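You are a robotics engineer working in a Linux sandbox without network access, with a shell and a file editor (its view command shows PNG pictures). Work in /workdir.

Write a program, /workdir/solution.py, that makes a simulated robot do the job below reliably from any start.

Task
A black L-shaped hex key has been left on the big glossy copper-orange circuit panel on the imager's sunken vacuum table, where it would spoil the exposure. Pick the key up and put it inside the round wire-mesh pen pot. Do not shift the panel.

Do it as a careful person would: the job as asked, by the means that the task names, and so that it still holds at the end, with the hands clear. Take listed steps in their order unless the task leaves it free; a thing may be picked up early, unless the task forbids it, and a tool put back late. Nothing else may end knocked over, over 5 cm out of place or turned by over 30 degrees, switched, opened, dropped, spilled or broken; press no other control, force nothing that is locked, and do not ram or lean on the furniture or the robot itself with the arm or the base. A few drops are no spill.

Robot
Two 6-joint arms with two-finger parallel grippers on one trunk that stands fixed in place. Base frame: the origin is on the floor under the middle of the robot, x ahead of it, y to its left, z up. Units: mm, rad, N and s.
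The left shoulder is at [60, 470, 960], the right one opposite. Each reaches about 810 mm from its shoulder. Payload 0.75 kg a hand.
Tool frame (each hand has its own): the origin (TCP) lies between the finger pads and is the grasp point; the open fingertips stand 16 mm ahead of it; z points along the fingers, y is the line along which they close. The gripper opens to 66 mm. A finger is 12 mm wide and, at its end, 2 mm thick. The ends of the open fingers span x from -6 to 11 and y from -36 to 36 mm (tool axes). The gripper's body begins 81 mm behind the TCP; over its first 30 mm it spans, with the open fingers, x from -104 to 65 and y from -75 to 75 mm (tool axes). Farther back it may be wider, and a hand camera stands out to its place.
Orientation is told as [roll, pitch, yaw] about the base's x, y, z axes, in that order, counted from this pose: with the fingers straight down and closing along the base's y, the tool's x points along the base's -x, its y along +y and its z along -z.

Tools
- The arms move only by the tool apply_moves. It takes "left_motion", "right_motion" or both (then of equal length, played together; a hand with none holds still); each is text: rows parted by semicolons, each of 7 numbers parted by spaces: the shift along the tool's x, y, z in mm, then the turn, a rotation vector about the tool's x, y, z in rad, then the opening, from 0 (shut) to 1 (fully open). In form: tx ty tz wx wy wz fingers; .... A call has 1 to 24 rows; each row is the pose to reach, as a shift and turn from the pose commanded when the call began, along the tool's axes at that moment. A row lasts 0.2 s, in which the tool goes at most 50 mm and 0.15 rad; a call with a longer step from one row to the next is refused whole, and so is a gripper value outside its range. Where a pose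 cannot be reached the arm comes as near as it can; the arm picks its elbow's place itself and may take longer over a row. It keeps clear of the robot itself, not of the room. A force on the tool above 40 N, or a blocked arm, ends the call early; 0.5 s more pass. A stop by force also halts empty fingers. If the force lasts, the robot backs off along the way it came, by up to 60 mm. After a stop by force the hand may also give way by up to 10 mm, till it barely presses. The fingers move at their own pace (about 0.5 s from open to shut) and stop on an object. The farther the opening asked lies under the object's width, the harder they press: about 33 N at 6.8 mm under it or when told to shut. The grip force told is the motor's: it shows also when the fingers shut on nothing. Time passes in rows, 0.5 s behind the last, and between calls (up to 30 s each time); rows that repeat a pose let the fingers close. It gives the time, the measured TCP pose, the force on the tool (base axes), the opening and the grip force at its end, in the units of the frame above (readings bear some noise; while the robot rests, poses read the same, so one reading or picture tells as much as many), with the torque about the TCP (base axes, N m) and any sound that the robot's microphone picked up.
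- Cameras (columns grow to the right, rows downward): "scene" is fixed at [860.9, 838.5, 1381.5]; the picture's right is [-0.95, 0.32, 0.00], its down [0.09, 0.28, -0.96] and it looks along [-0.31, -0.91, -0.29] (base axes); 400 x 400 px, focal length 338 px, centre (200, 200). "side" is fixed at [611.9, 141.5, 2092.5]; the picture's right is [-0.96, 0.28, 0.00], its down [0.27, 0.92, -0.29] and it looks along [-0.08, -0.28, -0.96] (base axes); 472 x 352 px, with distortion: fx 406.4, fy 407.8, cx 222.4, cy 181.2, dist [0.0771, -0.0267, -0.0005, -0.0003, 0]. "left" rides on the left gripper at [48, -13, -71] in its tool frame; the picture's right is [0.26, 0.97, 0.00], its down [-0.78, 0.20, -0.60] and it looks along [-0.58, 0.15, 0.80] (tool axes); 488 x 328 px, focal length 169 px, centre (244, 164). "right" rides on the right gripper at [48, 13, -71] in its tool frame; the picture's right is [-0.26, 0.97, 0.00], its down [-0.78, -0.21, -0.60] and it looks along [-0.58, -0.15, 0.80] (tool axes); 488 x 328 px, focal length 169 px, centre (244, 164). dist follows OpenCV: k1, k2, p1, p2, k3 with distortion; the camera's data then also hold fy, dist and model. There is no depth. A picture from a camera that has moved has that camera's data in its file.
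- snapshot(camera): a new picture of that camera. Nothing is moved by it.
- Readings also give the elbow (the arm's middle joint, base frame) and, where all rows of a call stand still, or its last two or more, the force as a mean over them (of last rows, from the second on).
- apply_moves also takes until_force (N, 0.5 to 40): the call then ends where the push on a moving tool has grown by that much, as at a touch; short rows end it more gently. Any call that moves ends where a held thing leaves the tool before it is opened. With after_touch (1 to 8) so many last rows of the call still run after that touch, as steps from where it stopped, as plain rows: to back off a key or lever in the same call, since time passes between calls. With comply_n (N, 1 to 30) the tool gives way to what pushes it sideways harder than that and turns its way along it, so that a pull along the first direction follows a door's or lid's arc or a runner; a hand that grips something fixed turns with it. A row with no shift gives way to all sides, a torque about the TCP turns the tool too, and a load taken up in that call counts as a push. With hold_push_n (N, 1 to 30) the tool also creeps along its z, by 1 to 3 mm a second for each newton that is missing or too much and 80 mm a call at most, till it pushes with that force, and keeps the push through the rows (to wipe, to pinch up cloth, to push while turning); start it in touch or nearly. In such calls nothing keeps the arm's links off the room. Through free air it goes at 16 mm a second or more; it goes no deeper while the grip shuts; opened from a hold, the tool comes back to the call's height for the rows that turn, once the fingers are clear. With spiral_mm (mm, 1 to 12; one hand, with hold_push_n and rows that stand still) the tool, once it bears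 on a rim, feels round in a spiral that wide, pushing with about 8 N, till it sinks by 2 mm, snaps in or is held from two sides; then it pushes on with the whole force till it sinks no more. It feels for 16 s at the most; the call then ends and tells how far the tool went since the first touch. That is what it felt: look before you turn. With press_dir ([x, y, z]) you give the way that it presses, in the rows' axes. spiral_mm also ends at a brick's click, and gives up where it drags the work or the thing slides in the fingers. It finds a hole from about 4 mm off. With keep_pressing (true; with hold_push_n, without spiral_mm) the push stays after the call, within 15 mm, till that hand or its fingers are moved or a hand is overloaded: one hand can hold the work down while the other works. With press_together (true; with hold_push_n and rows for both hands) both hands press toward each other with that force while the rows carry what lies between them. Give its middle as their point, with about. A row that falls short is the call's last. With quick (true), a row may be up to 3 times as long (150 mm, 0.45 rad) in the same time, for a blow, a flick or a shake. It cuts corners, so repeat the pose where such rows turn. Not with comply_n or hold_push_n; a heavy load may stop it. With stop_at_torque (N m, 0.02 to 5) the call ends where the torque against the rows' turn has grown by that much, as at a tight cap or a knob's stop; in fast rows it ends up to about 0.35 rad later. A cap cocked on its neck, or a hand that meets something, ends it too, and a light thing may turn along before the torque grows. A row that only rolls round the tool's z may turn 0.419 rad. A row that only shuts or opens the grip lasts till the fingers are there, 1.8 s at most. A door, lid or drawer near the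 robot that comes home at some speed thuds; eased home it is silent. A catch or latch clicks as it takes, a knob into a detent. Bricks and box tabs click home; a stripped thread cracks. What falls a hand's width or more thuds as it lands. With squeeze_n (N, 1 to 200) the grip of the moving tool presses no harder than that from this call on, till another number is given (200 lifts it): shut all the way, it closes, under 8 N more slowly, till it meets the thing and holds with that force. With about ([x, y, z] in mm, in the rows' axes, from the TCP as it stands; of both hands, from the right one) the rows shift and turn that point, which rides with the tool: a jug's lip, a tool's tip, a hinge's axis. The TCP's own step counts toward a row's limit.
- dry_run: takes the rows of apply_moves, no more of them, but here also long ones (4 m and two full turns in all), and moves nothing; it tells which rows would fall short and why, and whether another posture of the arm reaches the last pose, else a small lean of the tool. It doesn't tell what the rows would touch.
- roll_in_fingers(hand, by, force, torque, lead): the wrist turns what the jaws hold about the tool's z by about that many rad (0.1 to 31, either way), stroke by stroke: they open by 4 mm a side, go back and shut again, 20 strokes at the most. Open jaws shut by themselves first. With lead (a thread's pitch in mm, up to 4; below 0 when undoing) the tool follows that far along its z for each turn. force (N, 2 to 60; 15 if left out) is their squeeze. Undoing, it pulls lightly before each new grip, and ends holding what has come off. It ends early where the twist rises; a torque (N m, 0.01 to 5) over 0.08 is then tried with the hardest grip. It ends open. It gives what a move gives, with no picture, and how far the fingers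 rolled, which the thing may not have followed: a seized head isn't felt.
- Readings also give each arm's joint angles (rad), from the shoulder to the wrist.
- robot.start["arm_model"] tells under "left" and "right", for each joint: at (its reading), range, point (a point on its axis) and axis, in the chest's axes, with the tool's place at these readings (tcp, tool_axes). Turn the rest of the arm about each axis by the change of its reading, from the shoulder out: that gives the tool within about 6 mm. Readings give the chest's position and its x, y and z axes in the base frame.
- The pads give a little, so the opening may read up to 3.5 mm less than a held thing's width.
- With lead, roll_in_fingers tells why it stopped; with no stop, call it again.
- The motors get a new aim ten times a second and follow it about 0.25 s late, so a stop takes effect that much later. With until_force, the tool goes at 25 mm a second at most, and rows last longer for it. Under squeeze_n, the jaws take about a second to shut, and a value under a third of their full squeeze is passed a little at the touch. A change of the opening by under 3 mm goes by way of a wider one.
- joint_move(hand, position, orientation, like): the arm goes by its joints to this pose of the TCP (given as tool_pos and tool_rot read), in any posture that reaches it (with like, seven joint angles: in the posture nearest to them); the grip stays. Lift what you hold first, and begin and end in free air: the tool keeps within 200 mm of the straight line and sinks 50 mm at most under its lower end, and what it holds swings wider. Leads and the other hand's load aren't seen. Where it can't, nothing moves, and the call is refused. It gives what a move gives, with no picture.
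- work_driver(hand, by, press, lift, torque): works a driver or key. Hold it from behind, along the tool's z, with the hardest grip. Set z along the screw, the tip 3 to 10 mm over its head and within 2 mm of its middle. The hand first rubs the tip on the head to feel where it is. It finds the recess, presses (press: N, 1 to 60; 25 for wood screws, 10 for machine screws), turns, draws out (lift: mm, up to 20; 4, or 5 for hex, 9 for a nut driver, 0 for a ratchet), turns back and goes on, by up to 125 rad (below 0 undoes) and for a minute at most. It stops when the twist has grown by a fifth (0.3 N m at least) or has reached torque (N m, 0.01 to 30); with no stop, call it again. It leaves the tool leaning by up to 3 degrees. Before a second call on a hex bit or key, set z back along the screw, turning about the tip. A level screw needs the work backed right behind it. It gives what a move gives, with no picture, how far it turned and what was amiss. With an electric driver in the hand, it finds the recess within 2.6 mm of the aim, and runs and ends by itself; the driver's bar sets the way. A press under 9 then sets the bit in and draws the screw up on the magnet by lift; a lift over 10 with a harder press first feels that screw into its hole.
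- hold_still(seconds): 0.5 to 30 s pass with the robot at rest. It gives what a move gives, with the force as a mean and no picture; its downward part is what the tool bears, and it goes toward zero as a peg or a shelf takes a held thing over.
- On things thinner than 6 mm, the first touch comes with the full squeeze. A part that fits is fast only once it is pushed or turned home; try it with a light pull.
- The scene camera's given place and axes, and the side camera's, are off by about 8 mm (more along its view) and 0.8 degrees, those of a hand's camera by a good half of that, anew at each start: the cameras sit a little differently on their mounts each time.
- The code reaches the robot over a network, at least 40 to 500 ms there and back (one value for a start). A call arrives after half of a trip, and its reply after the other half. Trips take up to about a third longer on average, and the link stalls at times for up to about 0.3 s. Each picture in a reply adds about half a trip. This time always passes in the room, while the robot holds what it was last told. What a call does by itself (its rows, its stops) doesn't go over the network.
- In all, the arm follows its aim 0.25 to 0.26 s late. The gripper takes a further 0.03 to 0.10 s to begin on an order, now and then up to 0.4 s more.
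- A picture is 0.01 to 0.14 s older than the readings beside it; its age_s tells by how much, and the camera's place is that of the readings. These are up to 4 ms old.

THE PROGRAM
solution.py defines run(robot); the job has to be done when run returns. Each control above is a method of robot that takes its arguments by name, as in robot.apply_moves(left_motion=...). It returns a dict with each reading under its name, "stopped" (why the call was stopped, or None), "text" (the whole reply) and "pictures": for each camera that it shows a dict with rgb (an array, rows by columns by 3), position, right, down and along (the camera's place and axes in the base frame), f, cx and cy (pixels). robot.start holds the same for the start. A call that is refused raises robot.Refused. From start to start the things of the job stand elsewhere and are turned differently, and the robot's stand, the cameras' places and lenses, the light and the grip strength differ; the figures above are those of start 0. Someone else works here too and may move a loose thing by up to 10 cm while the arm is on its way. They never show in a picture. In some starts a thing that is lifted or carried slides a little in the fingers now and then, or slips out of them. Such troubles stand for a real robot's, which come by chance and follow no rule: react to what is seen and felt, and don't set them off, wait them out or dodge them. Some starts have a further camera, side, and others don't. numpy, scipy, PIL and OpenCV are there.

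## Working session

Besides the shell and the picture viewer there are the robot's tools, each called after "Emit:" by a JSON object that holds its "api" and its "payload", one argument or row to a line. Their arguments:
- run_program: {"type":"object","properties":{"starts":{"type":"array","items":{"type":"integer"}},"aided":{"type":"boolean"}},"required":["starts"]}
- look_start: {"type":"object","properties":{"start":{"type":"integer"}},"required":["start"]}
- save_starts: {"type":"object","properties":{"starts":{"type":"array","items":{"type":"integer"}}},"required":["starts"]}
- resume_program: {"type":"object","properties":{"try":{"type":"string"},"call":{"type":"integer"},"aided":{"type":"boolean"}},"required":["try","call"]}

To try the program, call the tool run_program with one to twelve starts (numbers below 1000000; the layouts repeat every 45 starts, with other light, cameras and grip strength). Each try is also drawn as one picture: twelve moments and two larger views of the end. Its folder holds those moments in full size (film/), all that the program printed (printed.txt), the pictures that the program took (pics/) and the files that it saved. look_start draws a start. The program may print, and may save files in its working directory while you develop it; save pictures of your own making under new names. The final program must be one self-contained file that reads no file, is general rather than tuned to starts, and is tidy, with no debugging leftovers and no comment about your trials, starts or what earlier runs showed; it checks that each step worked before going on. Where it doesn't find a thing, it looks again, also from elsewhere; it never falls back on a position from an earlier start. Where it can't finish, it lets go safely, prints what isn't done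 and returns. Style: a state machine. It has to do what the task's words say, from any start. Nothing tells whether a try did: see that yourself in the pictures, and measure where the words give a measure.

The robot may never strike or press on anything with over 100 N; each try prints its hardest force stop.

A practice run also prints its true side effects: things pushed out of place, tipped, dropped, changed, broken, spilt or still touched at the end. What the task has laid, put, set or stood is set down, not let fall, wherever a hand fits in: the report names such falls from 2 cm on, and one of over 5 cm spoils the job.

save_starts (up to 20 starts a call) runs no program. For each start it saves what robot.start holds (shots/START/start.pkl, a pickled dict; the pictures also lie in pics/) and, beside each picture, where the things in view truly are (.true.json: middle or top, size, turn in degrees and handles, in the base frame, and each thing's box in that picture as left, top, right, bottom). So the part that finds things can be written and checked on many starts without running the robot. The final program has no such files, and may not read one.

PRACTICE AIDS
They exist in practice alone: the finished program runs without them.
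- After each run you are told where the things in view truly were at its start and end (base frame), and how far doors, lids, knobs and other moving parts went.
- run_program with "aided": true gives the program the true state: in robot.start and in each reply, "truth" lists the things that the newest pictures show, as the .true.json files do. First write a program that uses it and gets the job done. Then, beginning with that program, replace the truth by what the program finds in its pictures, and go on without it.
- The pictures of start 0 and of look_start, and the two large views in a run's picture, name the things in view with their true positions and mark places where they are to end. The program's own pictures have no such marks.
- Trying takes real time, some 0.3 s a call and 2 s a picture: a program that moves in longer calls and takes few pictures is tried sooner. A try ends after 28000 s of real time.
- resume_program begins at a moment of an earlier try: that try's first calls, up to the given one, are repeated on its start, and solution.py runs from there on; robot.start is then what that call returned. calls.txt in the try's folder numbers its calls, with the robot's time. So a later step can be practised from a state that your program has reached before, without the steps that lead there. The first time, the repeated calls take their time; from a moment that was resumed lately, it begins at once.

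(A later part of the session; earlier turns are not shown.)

View /workdir/v/scene_a.png

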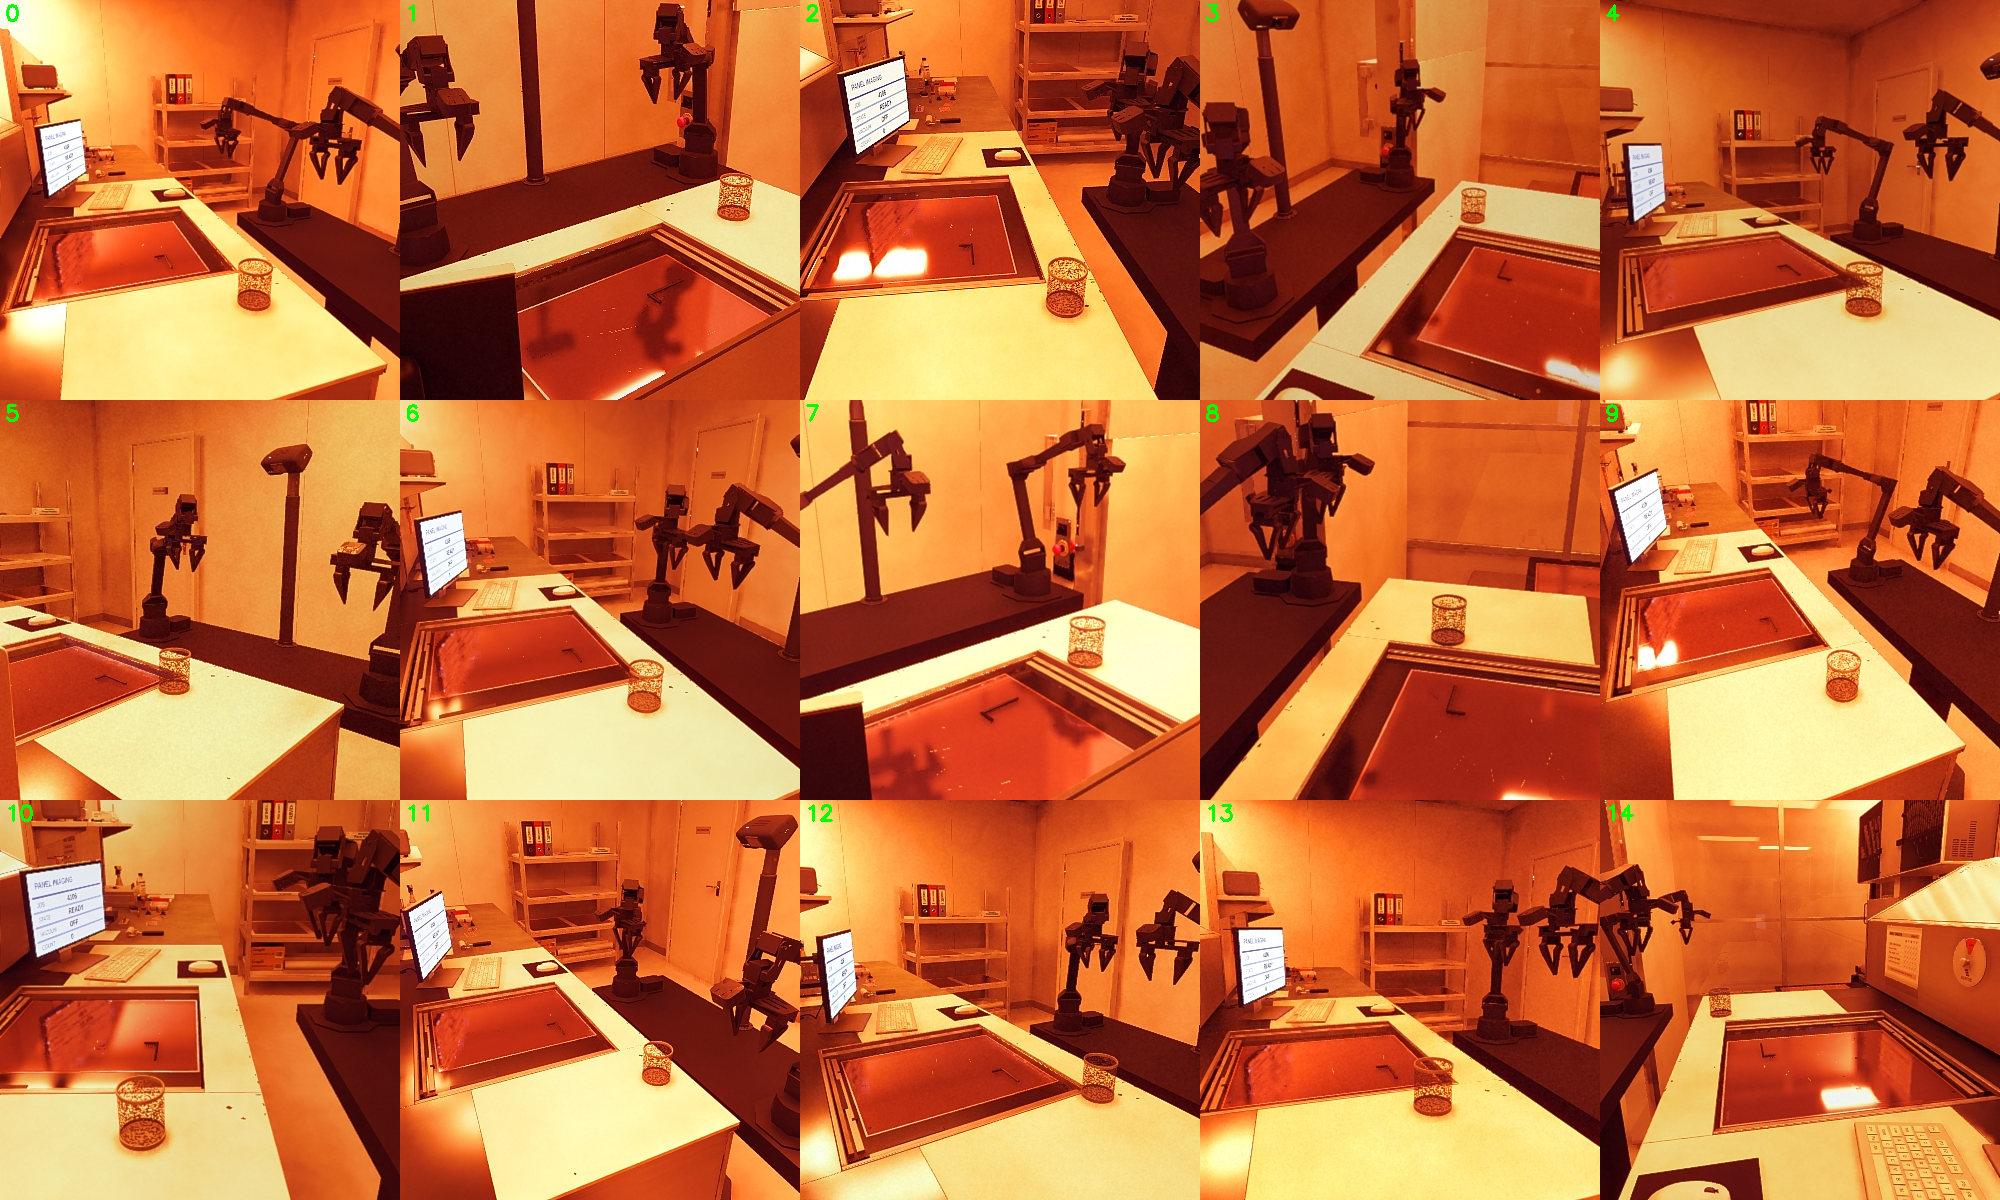

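View /workdir/v/side_a.png

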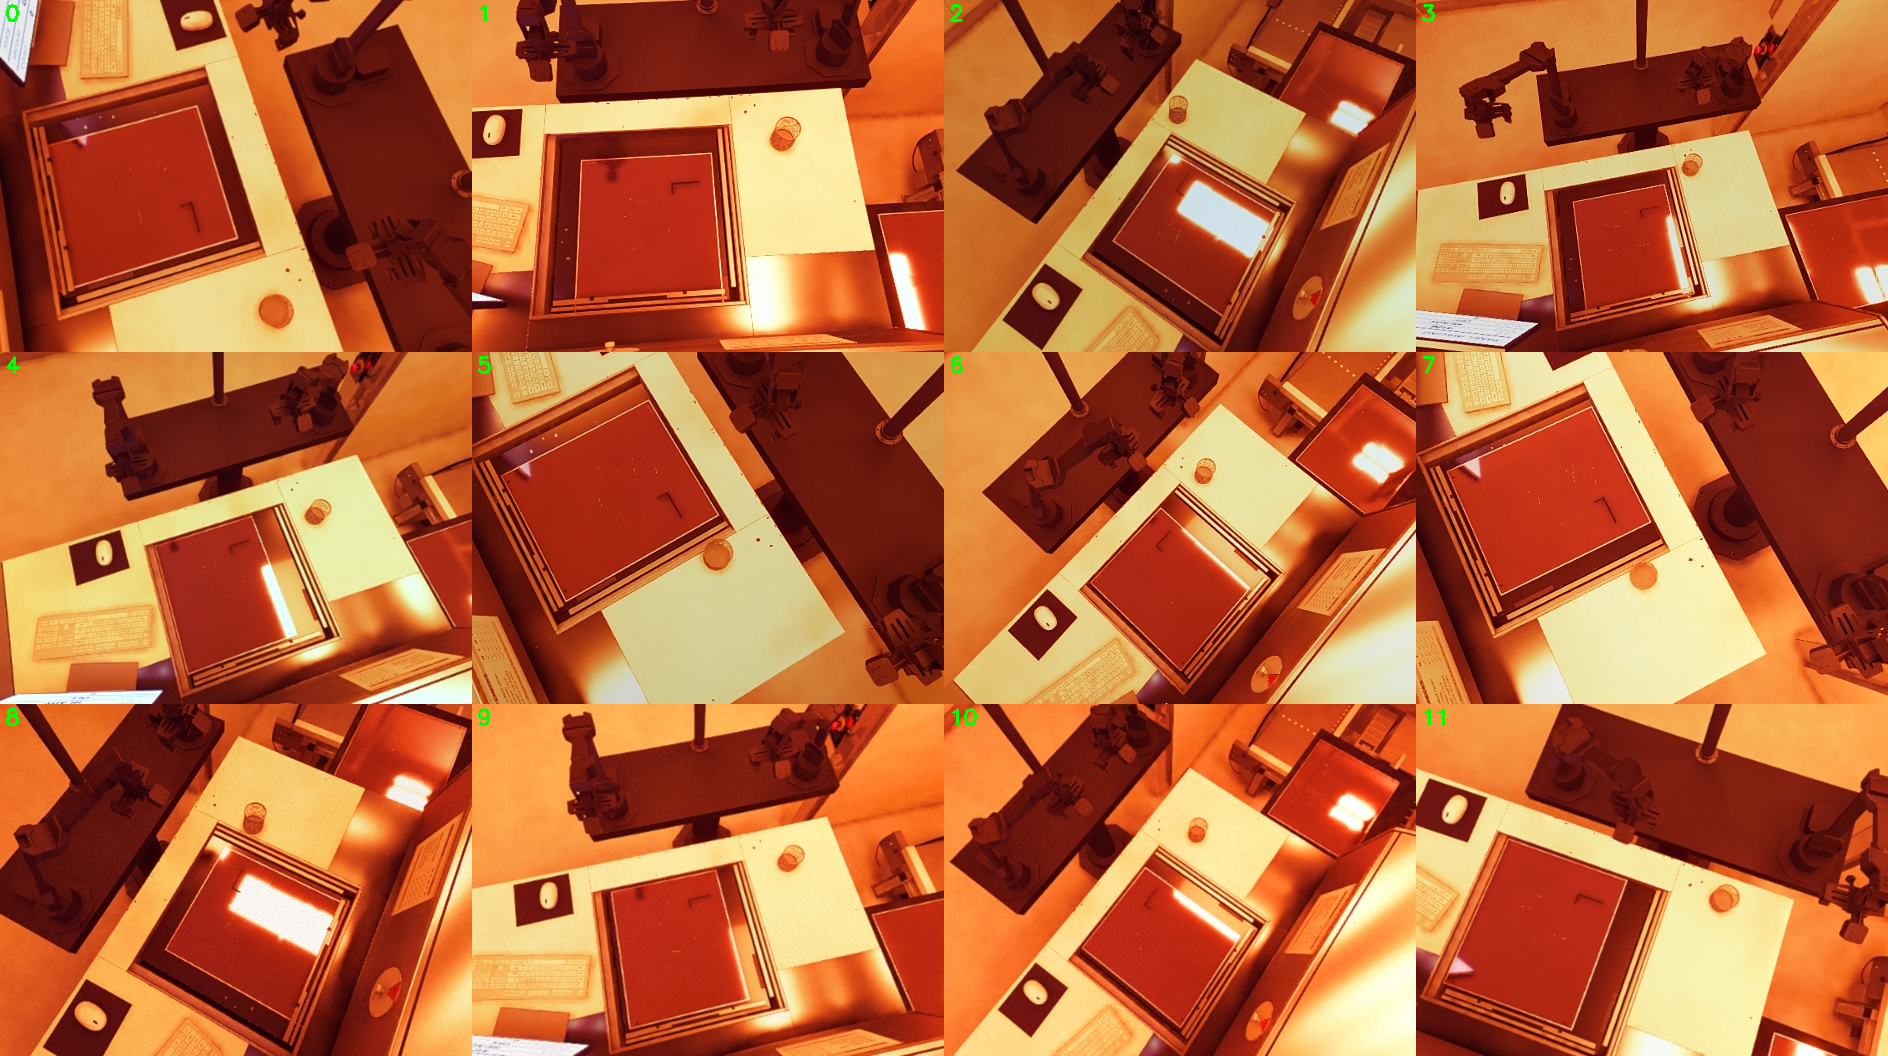

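View /workdir/v/right_a.png

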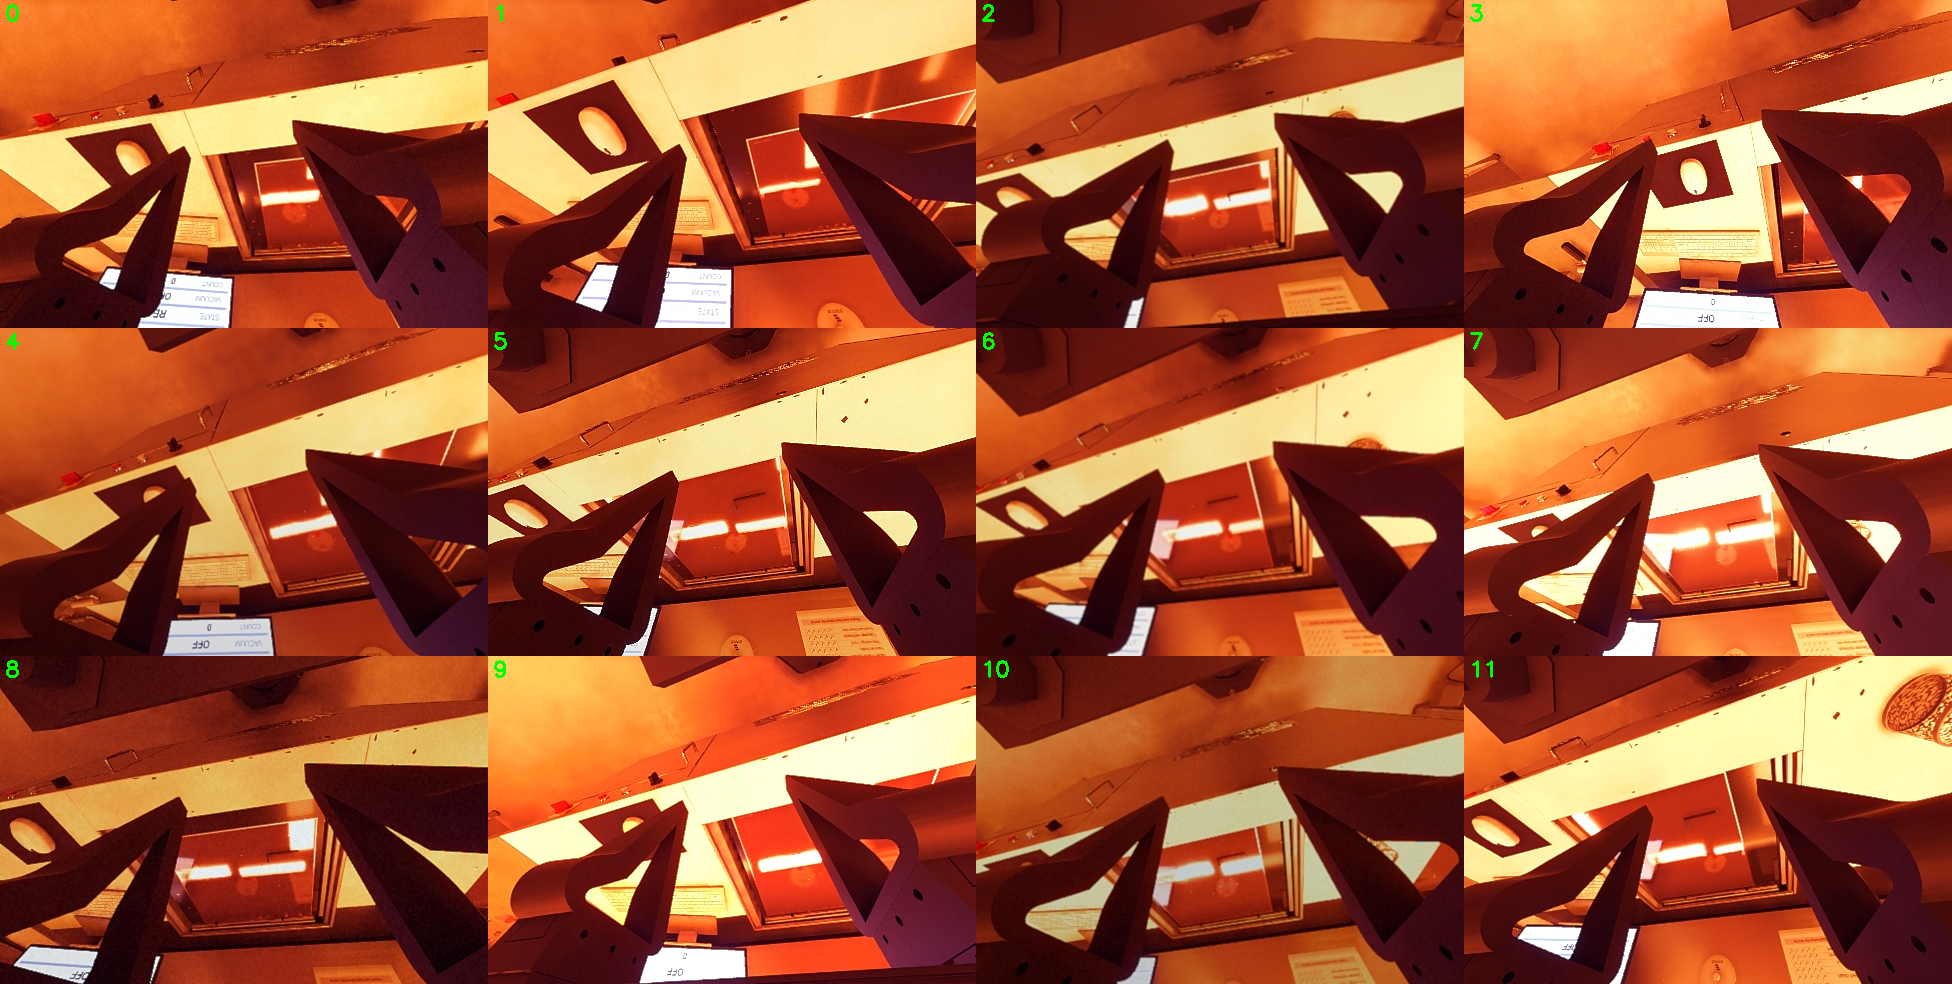

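```bash
cd /workdir; cat > a1.py <<'E'
import pickle, json, glob, sys, numpy as np
from scipy.spatial.transform import Rotation as Ro
np.set_printoptions(precision=2,suppress=True,linewidth=200)
R0=np.diag([-1.,1,-1])
for s in range(30):
    d=pickle.load(open(f'shots/{s}/start.pkl','rb'))
    T={x['name']:x for x in json.load(open(f'shots/{s}/pics/000_scene.true.json'))['things']}
    o=[]
    for h in ('left','right'):
        R=Ro.from_euler('xyz',d[h+'_tool_rot']).as_matrix()@R0
        p=d['pictures'][h]
        o.append((np.round(R.T@(p['position']-d[h+'_tool_pos'])),R.T@p['along']))
    k=np.array(T['large hex key']['centre'][:2]);P=np.array(T['pen pot']['centre'][:2])
    L=np.array([60,470]);Rr=np.array([60,-470])
    n=np.linalg.norm
    print(s,*o[0],*o[1],'key L/R %d %d pot L/R %d %d'%(n(k-L),n(k-Rr),n(P-L),n(P-Rr)), [k for k in d['pictures']['scene'] if k in('dist',)], d['pictures']['left'].get('dist'))
E
python3 a1.py
python3 - <<'E'
import cv2,pickle
ims=[]
for s,box in ((7,(40,20,280,180)),(8,(0,20,160,180)),(5,(280,60,400,220))):
    d=pickle.load(open(f'/workdir/shots/{s}/start.pkl','rb'))
    im=d['pictures']['scene']['rgb'][box[1]:box[3],box[0]:box[2],::-1]
    im=cv2.resize(im,None,fx=3.5,fy=3.5,interpolation=cv2.INTER_CUBIC)
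    ims.append((255*(im/255.)**0.55).astype('uint8'))
import numpy as np
cv2.imwrite('/workdir/v/a.png',np.hstack(ims))
E
```

```text
0 [ 48. -12. -71.] [-0.58  0.15  0.8 ] [ 48.  13. -69.] [-0.58 -0.15  0.8 ] key L/R 841 680 pot L/R 517 789 [] None
1 [ 48. -13. -71.] [-0.58  0.15  0.8 ] [ 48.  13. -69.] [-0.58 -0.15  0.8 ] key L/R 795 622 pot L/R 459 780 [] None
2 [ 48. -13. -71.] [-0.58  0.15  0.8 ] [ 48.  13. -70.] [-0.58 -0.15  0.8 ] key L/R 837 676 pot L/R 515 708 [] None
3 [ 48. -13. -71.] [-0.58  0.15  0.8 ] [ 48.  12. -69.] [-0.57 -0.15  0.8 ] key L/R 849 691 pot L/R 567 719 [] None
4 [ 48. -13. -71.] [-0.58  0.15  0.8 ] [ 48.  13. -69.] [-0.58 -0.15  0.8 ] key L/R 829 619 pot L/R 583 835 [] None
5 [ 48. -13. -71.] [-0.58  0.16  0.8 ] [ 48.  13. -69.] [-0.58 -0.15  0.8 ] key L/R 775 597 pot L/R 592 710 [] None
6 [ 48. -13. -71.] [-0.58  0.15  0.8 ] [ 48.  12. -69.] [-0.58 -0.15  0.8 ] key L/R 827 557 pot L/R 531 731 [] None
7 [ 48. -13. -71.] [-0.58  0.15  0.8 ] [ 48.  13. -69.] [-0.58 -0.15  0.8 ] key L/R 830 684 pot L/R 664 829 [] None
8 [ 48. -13. -71.] [-0.58  0.15  0.8 ] [ 48.  13. -69.] [-0.58 -0.15  0.8 ] key L/R 777 674 pot L/R 590 779 [] None
9 [ 48. -13. -71.] [-0.58  0.15  0.8 ] [ 47.  13. -68.] [-0.58 -0.15  0.8 ] key L/R 842 610 pot L/R 526 824 [] None
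10 [ 48. -13. -71.] [-0.58  0.15  0.8 ] [ 48.  13. -69.] [-0.58 -0.15  0.8 ] key L/R 875 654 pot L/R 638 864 [] None
11 [ 48. -12. -71.] [-0.58  0.15  0.8 ] [ 48.  12. -69.] [-0.58 -0.15  0.8 ] key L/R 811 506 pot L/R 378 740 [] None
12 [ 48. -12. -71.] [-0.58  0.15  0.8 ] [ 48.  13. -69.] [-0.58 -0.15  0.8 ] key L/R 801 638 pot L/R 539 725 [] None
13 [ 48. -13. -71.] [-0.58  0.15  0.8 ] [ 48.  13. -69.] [-0.58 -0.15  0.8 ] key L/R 809 640 pot L/R 612 797 [] None
14 [ 49. -13. -71.] [-0.58  0.15  0.8 ] [ 48.  13. -69.] [-0.58 -0.15  0.8 ] key L/R 855 602 pot L/R 516 712 [] None
15 [ 48. -13. -71.] [-0.58  0.15  0.8 ] [ 48.  13. -69.] [-0.58 -0.15  0.8 ] key L/R 809 640 pot L/R 572 813 [] None
16 [ 48. -13. -71.] [-0.58  0.15  0.8 ] [ 48.  13. -70.] [-0.58 -0.15  0.8 ] key L/R 862 707 pot L/R 593 825 [] None
17 [ 48. -13. -71.] [-0.58  0.15  0.8 ] [ 48.  13. -69.] [-0.58 -0.15  0.8 ] key L/R 851 669 pot L/R 446 886 [] None
18 [ 48. -13. -71.] [-0.58  0.15  0.8 ] [ 48.  13. -69.] [-0.58 -0.15  0.8 ] key L/R 853 604 pot L/R 520 662 [] None
19 [ 48. -12. -71.] [-0.58  0.15  0.8 ] [ 48.  13. -69.] [-0.58 -0.15  0.8 ] key L/R 859 702 pot L/R 469 721 [] None
20 [ 48. -13. -71.] [-0.58  0.15  0.8 ] [ 48.  13. -69.] [-0.57 -0.15  0.8 ] key L/R 771 666 pot L/R 598 875 [] None
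21 [ 48. -12. -71.] [-0.58  0.15  0.8 ] [ 49.  12. -69.] [-0.58 -0.15  0.8 ] key L/R 802 703 pot L/R 415 887 [] None
22 [ 48. -12. -71.] [-0.58  0.15  0.8 ] [ 48.  13. -69.] [-0.58 -0.15  0.8 ] key L/R 790 581 pot L/R 432 680 [] None
23 [ 48. -13. -71.] [-0.58  0.15  0.8 ] [ 48.  12. -69.] [-0.58 -0.15  0.8 ] key L/R 866 711 pot L/R 591 709 [] None
24 [ 48. -12. -71.] [-0.58  0.15  0.8 ] [ 48.  12. -69.] [-0.58 -0.15  0.8 ] key L/R 820 654 pot L/R 511 628 [] None
25 [ 48. -13. -71.] [-0.58  0.15  0.8 ] [ 48.  13. -69.] [-0.58 -0.15  0.8 ] key L/R 808 639 pot L/R 478 758 [] None
26 [ 48. -13. -71.] [-0.58  0.15  0.8 ] [ 48.  13. -69.] [-0.58 -0.15  0.8 ] key L/R 638 645 pot L/R 424 968 [] None
27 [ 48. -13. -71.] [-0.58  0.15  0.8 ] [ 48.  13. -69.] [-0.58 -0.15  0.8 ] key L/R 794 643 pot L/R 497 895 [] None
28 [ 48. -13. -71.] [-0.58  0.15  0.8 ] [ 48.  13. -69.] [-0.58 -0.15  0.8 ] key L/R 768 597 pot L/R 386 803 [] None
29 [ 48. -13. -71.] [-0.58  0.15  0.8 ] [ 48.  12. -70.] [-0.58 -0.15  0.8 ] key L/R 786 684 pot L/R 496 729 [] None
```

View /workdir/v/a.png

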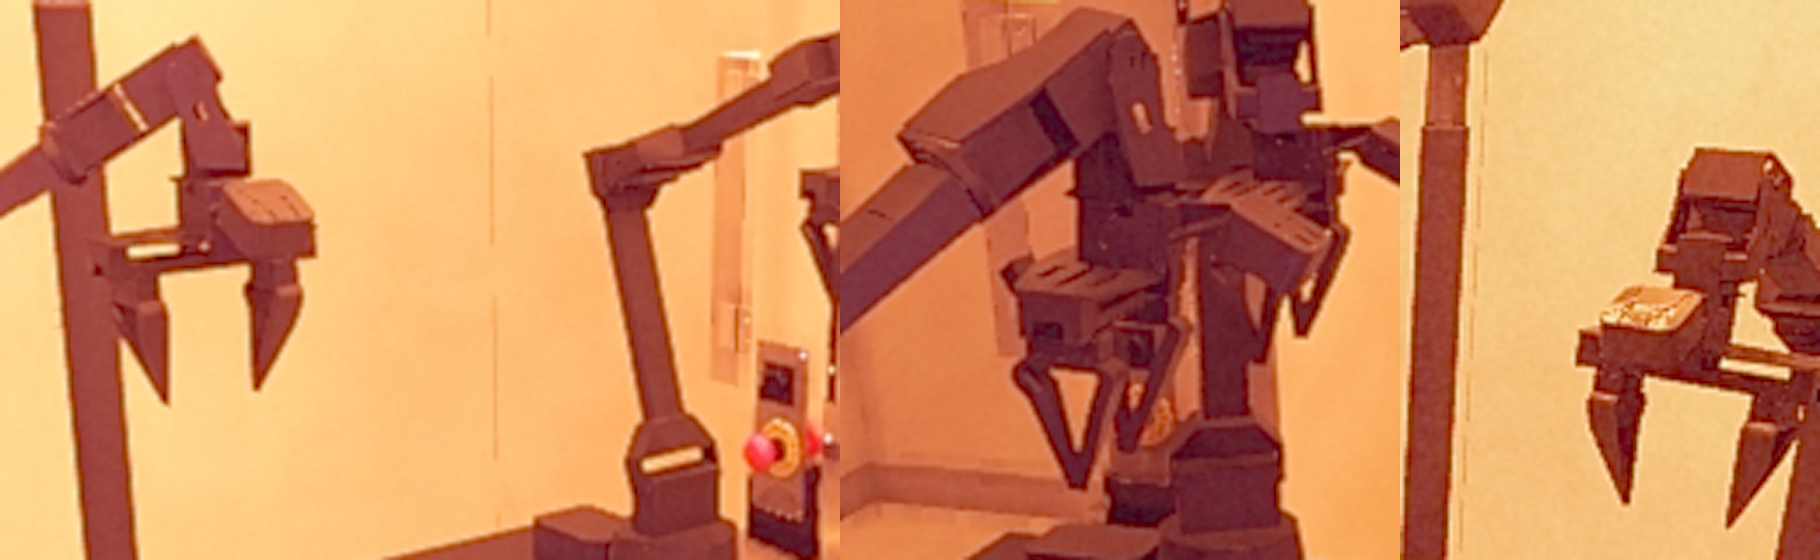

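```bash
cd /workdir; cat > base_exp.py <<'E'
import numpy as np, pickle, time
from scipy.spatial.transform import Rotation as Ro
np.set_printoptions(precision=1,suppress=True,linewidth=200)
R0=np.diag([-1.,1,-1])
def pose(r,h): return np.array(r[h+'_tool_pos'],float), Ro.from_euler('xyz',r[h+'_tool_rot']).as_matrix()@R0
def orient(az,lean,spin=0):
    return Ro.from_euler('z',az,degrees=True).as_matrix()@Ro.from_euler('y',-lean,degrees=True).as_matrix()@R0@Ro.from_euler('z',spin,degrees=True).as_matrix()
class X:
    def __init__(s,robot):
        s.r=robot; s.last=robot.start; s.log=[('start',robot.start)]
        s.cmd={h:pose(robot.start,h) for h in('left','right')}
        s.open={'left':1.,'right':1.}
    def rec(s,tag,r):
        s.last=r; s.log.append((tag,r)); return r
    def go(s,h,p,R=None,op=None,step=35,tail=1,tag='',**kw):
        p0,Rc=s.cmd[h]
        R=Rc if R is None else R
        if op is not None: s.open[h]=op
        d=Rc.T@(np.array(p,float)-p0); w=Ro.from_matrix(Rc.T@R).as_rotvec()
        n=int(max(1,np.ceil(np.linalg.norm(d)/step),np.ceil(np.linalg.norm(w)/0.12)))
        if n+tail>24:
            s.go(h,(p0+p)/2,Rc@Ro.from_rotvec(w/2).as_matrix(),step=step,tail=0,**kw); return s.go(h,p,R,step=step,tail=tail,tag=tag,**kw)
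        rows=[np.r_[d*min(1,(i+1)/n),w*min(1,(i+1)/n),s.open[h]] for i in range(n+tail)]
        r=s.r.apply_moves(**{h+'_motion':'; '.join(' '.join('%.4f'%v for v in x) for x in rows)},**kw)
        s.cmd[h]=(np.array(p,float),R); s.rec((tag,h,s.cmd[h]),r)
        pm,Rm=pose(r,h)
        print(tag,h,'t',r['t'],'cmd',np.array(p,float),'err',pm-p,'rot',np.degrees(Ro.from_matrix(Rm@R.T).as_rotvec()),'F',r[h+'_contact_force'],'w',r[h+'_width'],r['stopped'],list(r.get('pictures',{})))
        return r
    def snap(s,c,tag=''):
        return s.rec(('snap',c,tag),s.r.snapshot(camera=c))
    def save(s): pickle.dump(s.log,open('log.pkl','wb'))
    def truth(s,name):
        for _,r in s.log[::-1]:
            t=r.get('truth')
            if not t: continue
            for x in (t['things'] if isinstance(t,dict) else t):
                if x['name']==name: return x
E
cat base_exp.py > solution.py; cat >> solution.py <<'E'
def run(robot):
    x=X(robot)
    try:
        print(str(robot.start['truth'])[:300])
        k=np.array(x.truth('large hex key')['centre'])
        g=k+[5,-45,0]
        t0=time.time()
        r=x.go('right',[400,-300,1100],orient(0,0),tag='survey')
        print(r['text']); print(time.time()-t0)
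        r=x.snap('right'); print(r['text'], list(r))
        x.go('right',g+[-150,0,170],orient(0,15),tag='s2'); x.snap('right')
        x.go('right',g+[-60,0,100],orient(0,35),tag='s3'); x.snap('right')
        x.go('right',g+[-30,0,60],orient(0,35),op=0.5,tag='s4'); x.snap('right')
        x.go('right',g+[-15,0,35],orient(0,35),tag='s5'); x.snap('right'); x.snap('scene')
        for i in range(3):
            x.go('right',x.cmd['right'][0]+[0,2,0],tag='y')
        for i in range(3):
            x.go('right',x.cmd['right'][0]+[0,-2,0],tag='y')
        for i in range(3):
            x.go('right',x.cmd['right'][0]+[0,0,2],tag='z')
        for i in range(3):
            x.go('right',x.cmd['right'][0]+[0,0,-2],tag='z')
        x.go('right',g+[-60,0,100],orient(0,35),op=0,tail=4,tag='s3'); x.snap('right')
    finally:
        x.save()
E
```

```text
(no output)
```

Emit:
{"api": "run_program", "payload": {
  "starts": [0],
  "aided": true
}}

```text
start 0: the program ran to its end; ended at 26 s after 25 calls; force stops 0; side effects: none; picture: runs/003_start0/film.png
truly, at the start (base frame, mm): large hex key middle [650.0, -130.0, 877.0], turned -90.0 degrees; pen pot middle [495.0, 189.0, 949.0], turned -92.0 degrees; circuit panel middle [794.0, -260.0, 873.0], turned -90.0 degrees; cordless mouse middle [448.0, -770.0, 920.0], turned -96.0 degrees; vacuum switch middle [350.0, -720.0, 801.0], turned to 0.0 degrees (shut 0.0, open 90.0); hard mouse mat middle [456.0, -797.0, 901.0], turned -89.0 degrees
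truly, at the end (base frame, mm): large hex key middle [649.0, -130.0, 877.0], turned -90.0 degrees; pen pot middle [495.0, 189.0, 949.0], turned -92.0 degrees; circuit panel middle [794.0, -260.0, 873.0], turned -90.0 degrees; vacuum table middle [763.0, -274.0, 851.0], slid to -0.0 (shut 0.0, open 760.0)
truly, parts that move: vacuum switch turns from 0 (shut) to 90 (open) degrees: 0 at the start, 0 to 0 on the way, 0 at the end; vacuum table slides from 0 (shut) to 760 (open) mm: 0 at the start, 0 to 0 on the way, -0 at the end
ool_rot: [-0.007, 0.007, -0.003]
right_contact_force: [-13.3, -7.2, -7.6]
right_ft_torque: [-0.08, 0.37, 0.05]
right_width: 66.0
right_finger_force: 0.0
right_joint angles: [0.466, 0.077, 0.0, 1.347, -0.003, 1.728, 0.468]
right_elbow: [134.1, -433.0, 1255.0]
right joints allow a turn about the tool's z of: [2.443, -3.491]
chest position: [-0.2, -0.0, 960.0]
chest axes: [[1.0, 0.0, 0.0], [0.0, 1.0, 0.0], [0.0, 0.0, 1.0]]
1.6799042224884033
taken ['stopped', 'text', 'taken', 'truth', 'pictures']
s2 right t 4.3 cmd [ 505. -175. 1047.] err [-0.6 -1.  -3.3] rot [-0.7  0.7  0.1] F [-18.7, -15.4, -8.5] w 66.0 None []
s3 right t 6.3 cmd [ 595. -175.  977.] err [-1.4  2.4  2.1] rot [-0.   0.1  0.1] F [2.6, 3.4, 6.5] w 66.0 None []
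s4 right t 8.0 cmd [ 625. -175.  937.] err [-2.3 -0.2 -4.9] rot [-0.5  0.8  0. ] F [-21.4, -12.6, -0.9] w 33.0 None []
s5 right t 9.4 cmd [ 640. -175.  912.] err [-1.5 -0.4 -4.4] rot [-0.5  0.9 -0. ] F [-22.6, -12.8, -0.1] w 33.0 None []
y right t 11.2 cmd [ 640. -173.  912.] err [ 0.  -1.8 -4.4] rot [-0.3  0.6 -0.1] F [-22.9, -14.2, -0.8] w 33.0 None []
y right t 12.5 cmd [ 640. -171.  912.] err [ 0.2 -2.3 -4.5] rot [-0.4  0.5 -0.1] F [-23.7, -16.1, -1.3] w 33.0 None []
y right t 13.6 cmd [ 640. -169.  912.] err [ 0.5 -2.7 -3.8] rot [-0.6  0.5 -0.1] F [-23.3, -16.5, -1.5] w 33.0 None []
y right t 14.7 cmd [ 640. -171.  912.] err [ 0.5 -0.6 -3.7] rot [-0.6  0.5 -0.1] F [-12.8, -8.0, -0.3] w 33.0 None []
y right t 15.8 cmd [ 640. -173.  912.] err [ 0.1  1.1 -4.6] rot [-0.7  0.6 -0.1] F [10.3, 7.3, 5.0] w 33.0 None []
y right t 16.9 cmd [ 640. -175.  912.] err [ 0.   1.8 -7. ] rot [-0.8  0.7 -0.1] F [10.3, 8.2, 4.5] w 33.0 None []
z right t 18.0 cmd [ 640. -175.  914.] err [ 0.1  1.4 -9.1] rot [-0.8  0.7  0. ] F [4.4, 3.0, 0.7] w 33.0 None []
z right t 19.1 cmd [ 640. -175.  916.] err [  0.2   1.  -11.3] rot [-0.9  0.8  0.1] F [-0.4, -0.2, -0.9] w 33.0 None []
z right t 20.3 cmd [ 640. -175.  918.] err [ -0.5  -0.1 -13.9] rot [-1.   1.1  0.1] F [-8.4, -5.6, -4.0] w 33.0 None []
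z right t 21.4 cmd [ 640. -175.  916.] err [ -0.4  -0.1 -11.8] rot [-1.   1.1  0.1] F [13.0, 10.0, 2.0] w 33.0 None []
z right t 22.5 cmd [ 640. -175.  914.] err [ -0.1   0.2 -10. ] rot [-0.9  1.   0.1] F [8.9, 6.2, 1.1] w 33.0 None []
z right t 23.6 cmd [ 640. -175.  912.] err [ 0.1  0.  -9.3] rot [-0.9  0.9 -0. ] F [13.6, 8.0, 4.2] w 33.0 None []
s3 right t 25.8 cmd [ 595. -175.  977.] err [  1.5   1.2 -24.9] rot [-1.3  1.8 -0.1] F [22.0, 14.5, -0.6] w 0.0 None []
```

```bash
cd /workdir; ls runs/003_start0 runs/003_start0/pics; head -c 1500 runs/003_start0/printed.txt; cat > lv.py <<'E'
import pickle,sys,cv2,numpy as np,glob
def load(run):
    return pickle.load(open(glob.glob(f'/workdir/runs/{run}*/log.pkl')[0],'rb'))
def sheet(ims,cols,out,scale=1,gamma=1):
    ims=[cv2.resize(i,None,fx=scale,fy=scale,interpolation=cv2.INTER_CUBIC) if scale!=1 else i for i in ims]
    H=max(i.shape[0] for i in ims);W=max(i.shape[1] for i in ims)
    rows=(len(ims)+cols-1)//cols
    M=np.zeros((rows*H,cols*W,3),np.uint8)
    for i,im in enumerate(ims):
        if im.ndim==2: im=np.dstack([im]*3)
        M[i//cols*H:i//cols*H+im.shape[0],i%cols*W:i%cols*W+im.shape[1]]=im
        cv2.putText(M,str(i),(i%cols*W+3,i//cols*H+16),0,0.55,(0,255,0),2)
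    M=(255*(M/255.)**gamma).astype('uint8')
    cv2.imwrite(out,M[:,:,::-1])
if __name__=='__main__':
    L=load(sys.argv[1])
    ims=[p['rgb'] for t,r in L[1:] for p in r.get('pictures',{}).values()]
    sheet(ims,int(sys.argv[2]) if len(sys.argv)>2 else 3,'/workdir/v/a.png',float(sys.argv[3]) if len(sys.argv)>3 else 1)
E
python3 lv.py 003 3 1.2
```

```text
runs/003_start0:
calls.txt
film
film.png
log.pkl
pics
printed.txt
solution.py

runs/003_start0/pics:
000_left.json
000_left.png
000_right.json
000_right.png
000_scene.json
000_scene.png
000_side.json
000_side.png
002_right.json
002_right.png
004_right.json
004_right.png
007_right.json
007_right.png
009_right.json
009_right.png
011_right.json
011_right.png
012_scene.json
012_scene.png
028_right.json
028_right.png
[{'name': 'large hex key', 'centre': [650.0, -130.0, 877.0], 'size': [96.0, 38.0, 6.0], 'yaw': -90.0, 'tilt': 0, 'foot_top_z': [874.0, 880.0]}, {'name': 'pen pot', 'centre': [495.0, 189.0, 949.0], 'size': [80.0, 80.0, 98.0], 'yaw': -92.0, 'tilt': 0, 'foot_top_z': [900.0, 998.0]}, {'name': 'circuit p
survey right t 2.0 cmd [ 400. -300. 1100.] err [-2.9 -0.8 -1.2] rot [-0.4  0.4 -0.2] F [-13.3, -7.2, -7.6] w 66.0 None []
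t: 2.0
left_tool_pos: [259.1, 132.6, 1184.7]
left_tool_rot: [0.011, 0.004, 0.0]
left_contact_force: [-0.8, 1.8, -2.3]
left_ft_torque: [-0.08, 0.04, -0.04]
left_width: 66.0
left_finger_force: 0.0
left_joint angles: [1.038, 0.258, 0.0, 0.791, -0.002, 2.103, 1.037]
left_elbow: [128.0, 354.0, 1235.1]
right_tool_pos: [397.1, -300.8, 1098.8]
right_tool_rot: [-0.007, 0.007, -0.003]
right_contact_force: [-13.3, -7.2, -7.6]
right_ft_torque: [-0.08, 0.37, 0.05]
right_width: 66.0
right_finger_force: 0.0
right_joint angles: [0.466, 0.077, 0.0, 1.347, -0.003, 1.728, 0.468]
right_elbow: [134.1, -433.0, 1255.0]
right joints allow a turn about the tool's z of: [2.443, -3.491]
chest position: [-0.2, -0.0, 960.0]
chest axes: [[1.0, 0.0, 0.0], [0.0, 1.0, 0.0], [0.0, 0.0, 1.0]]
1.6799042224884033
taken ['stopped', 'text', 'taken', 'truth', 'pictures']
s2 right t 4.3 cmd [ 505. -175. 1047.] err [-0.6 -1.  -3.3] rot [-0.7  0.7  0.1] F [-18.7, -15.4, -8.5] w 66.0 None []
s3 right t 6.3 cmd [ 595. -175.  977.] err [-1.4  2.4  2.1] rot [-0.   0.1  0.1] F [2.6, 3.4, 6.5] w 66.0 None []
```

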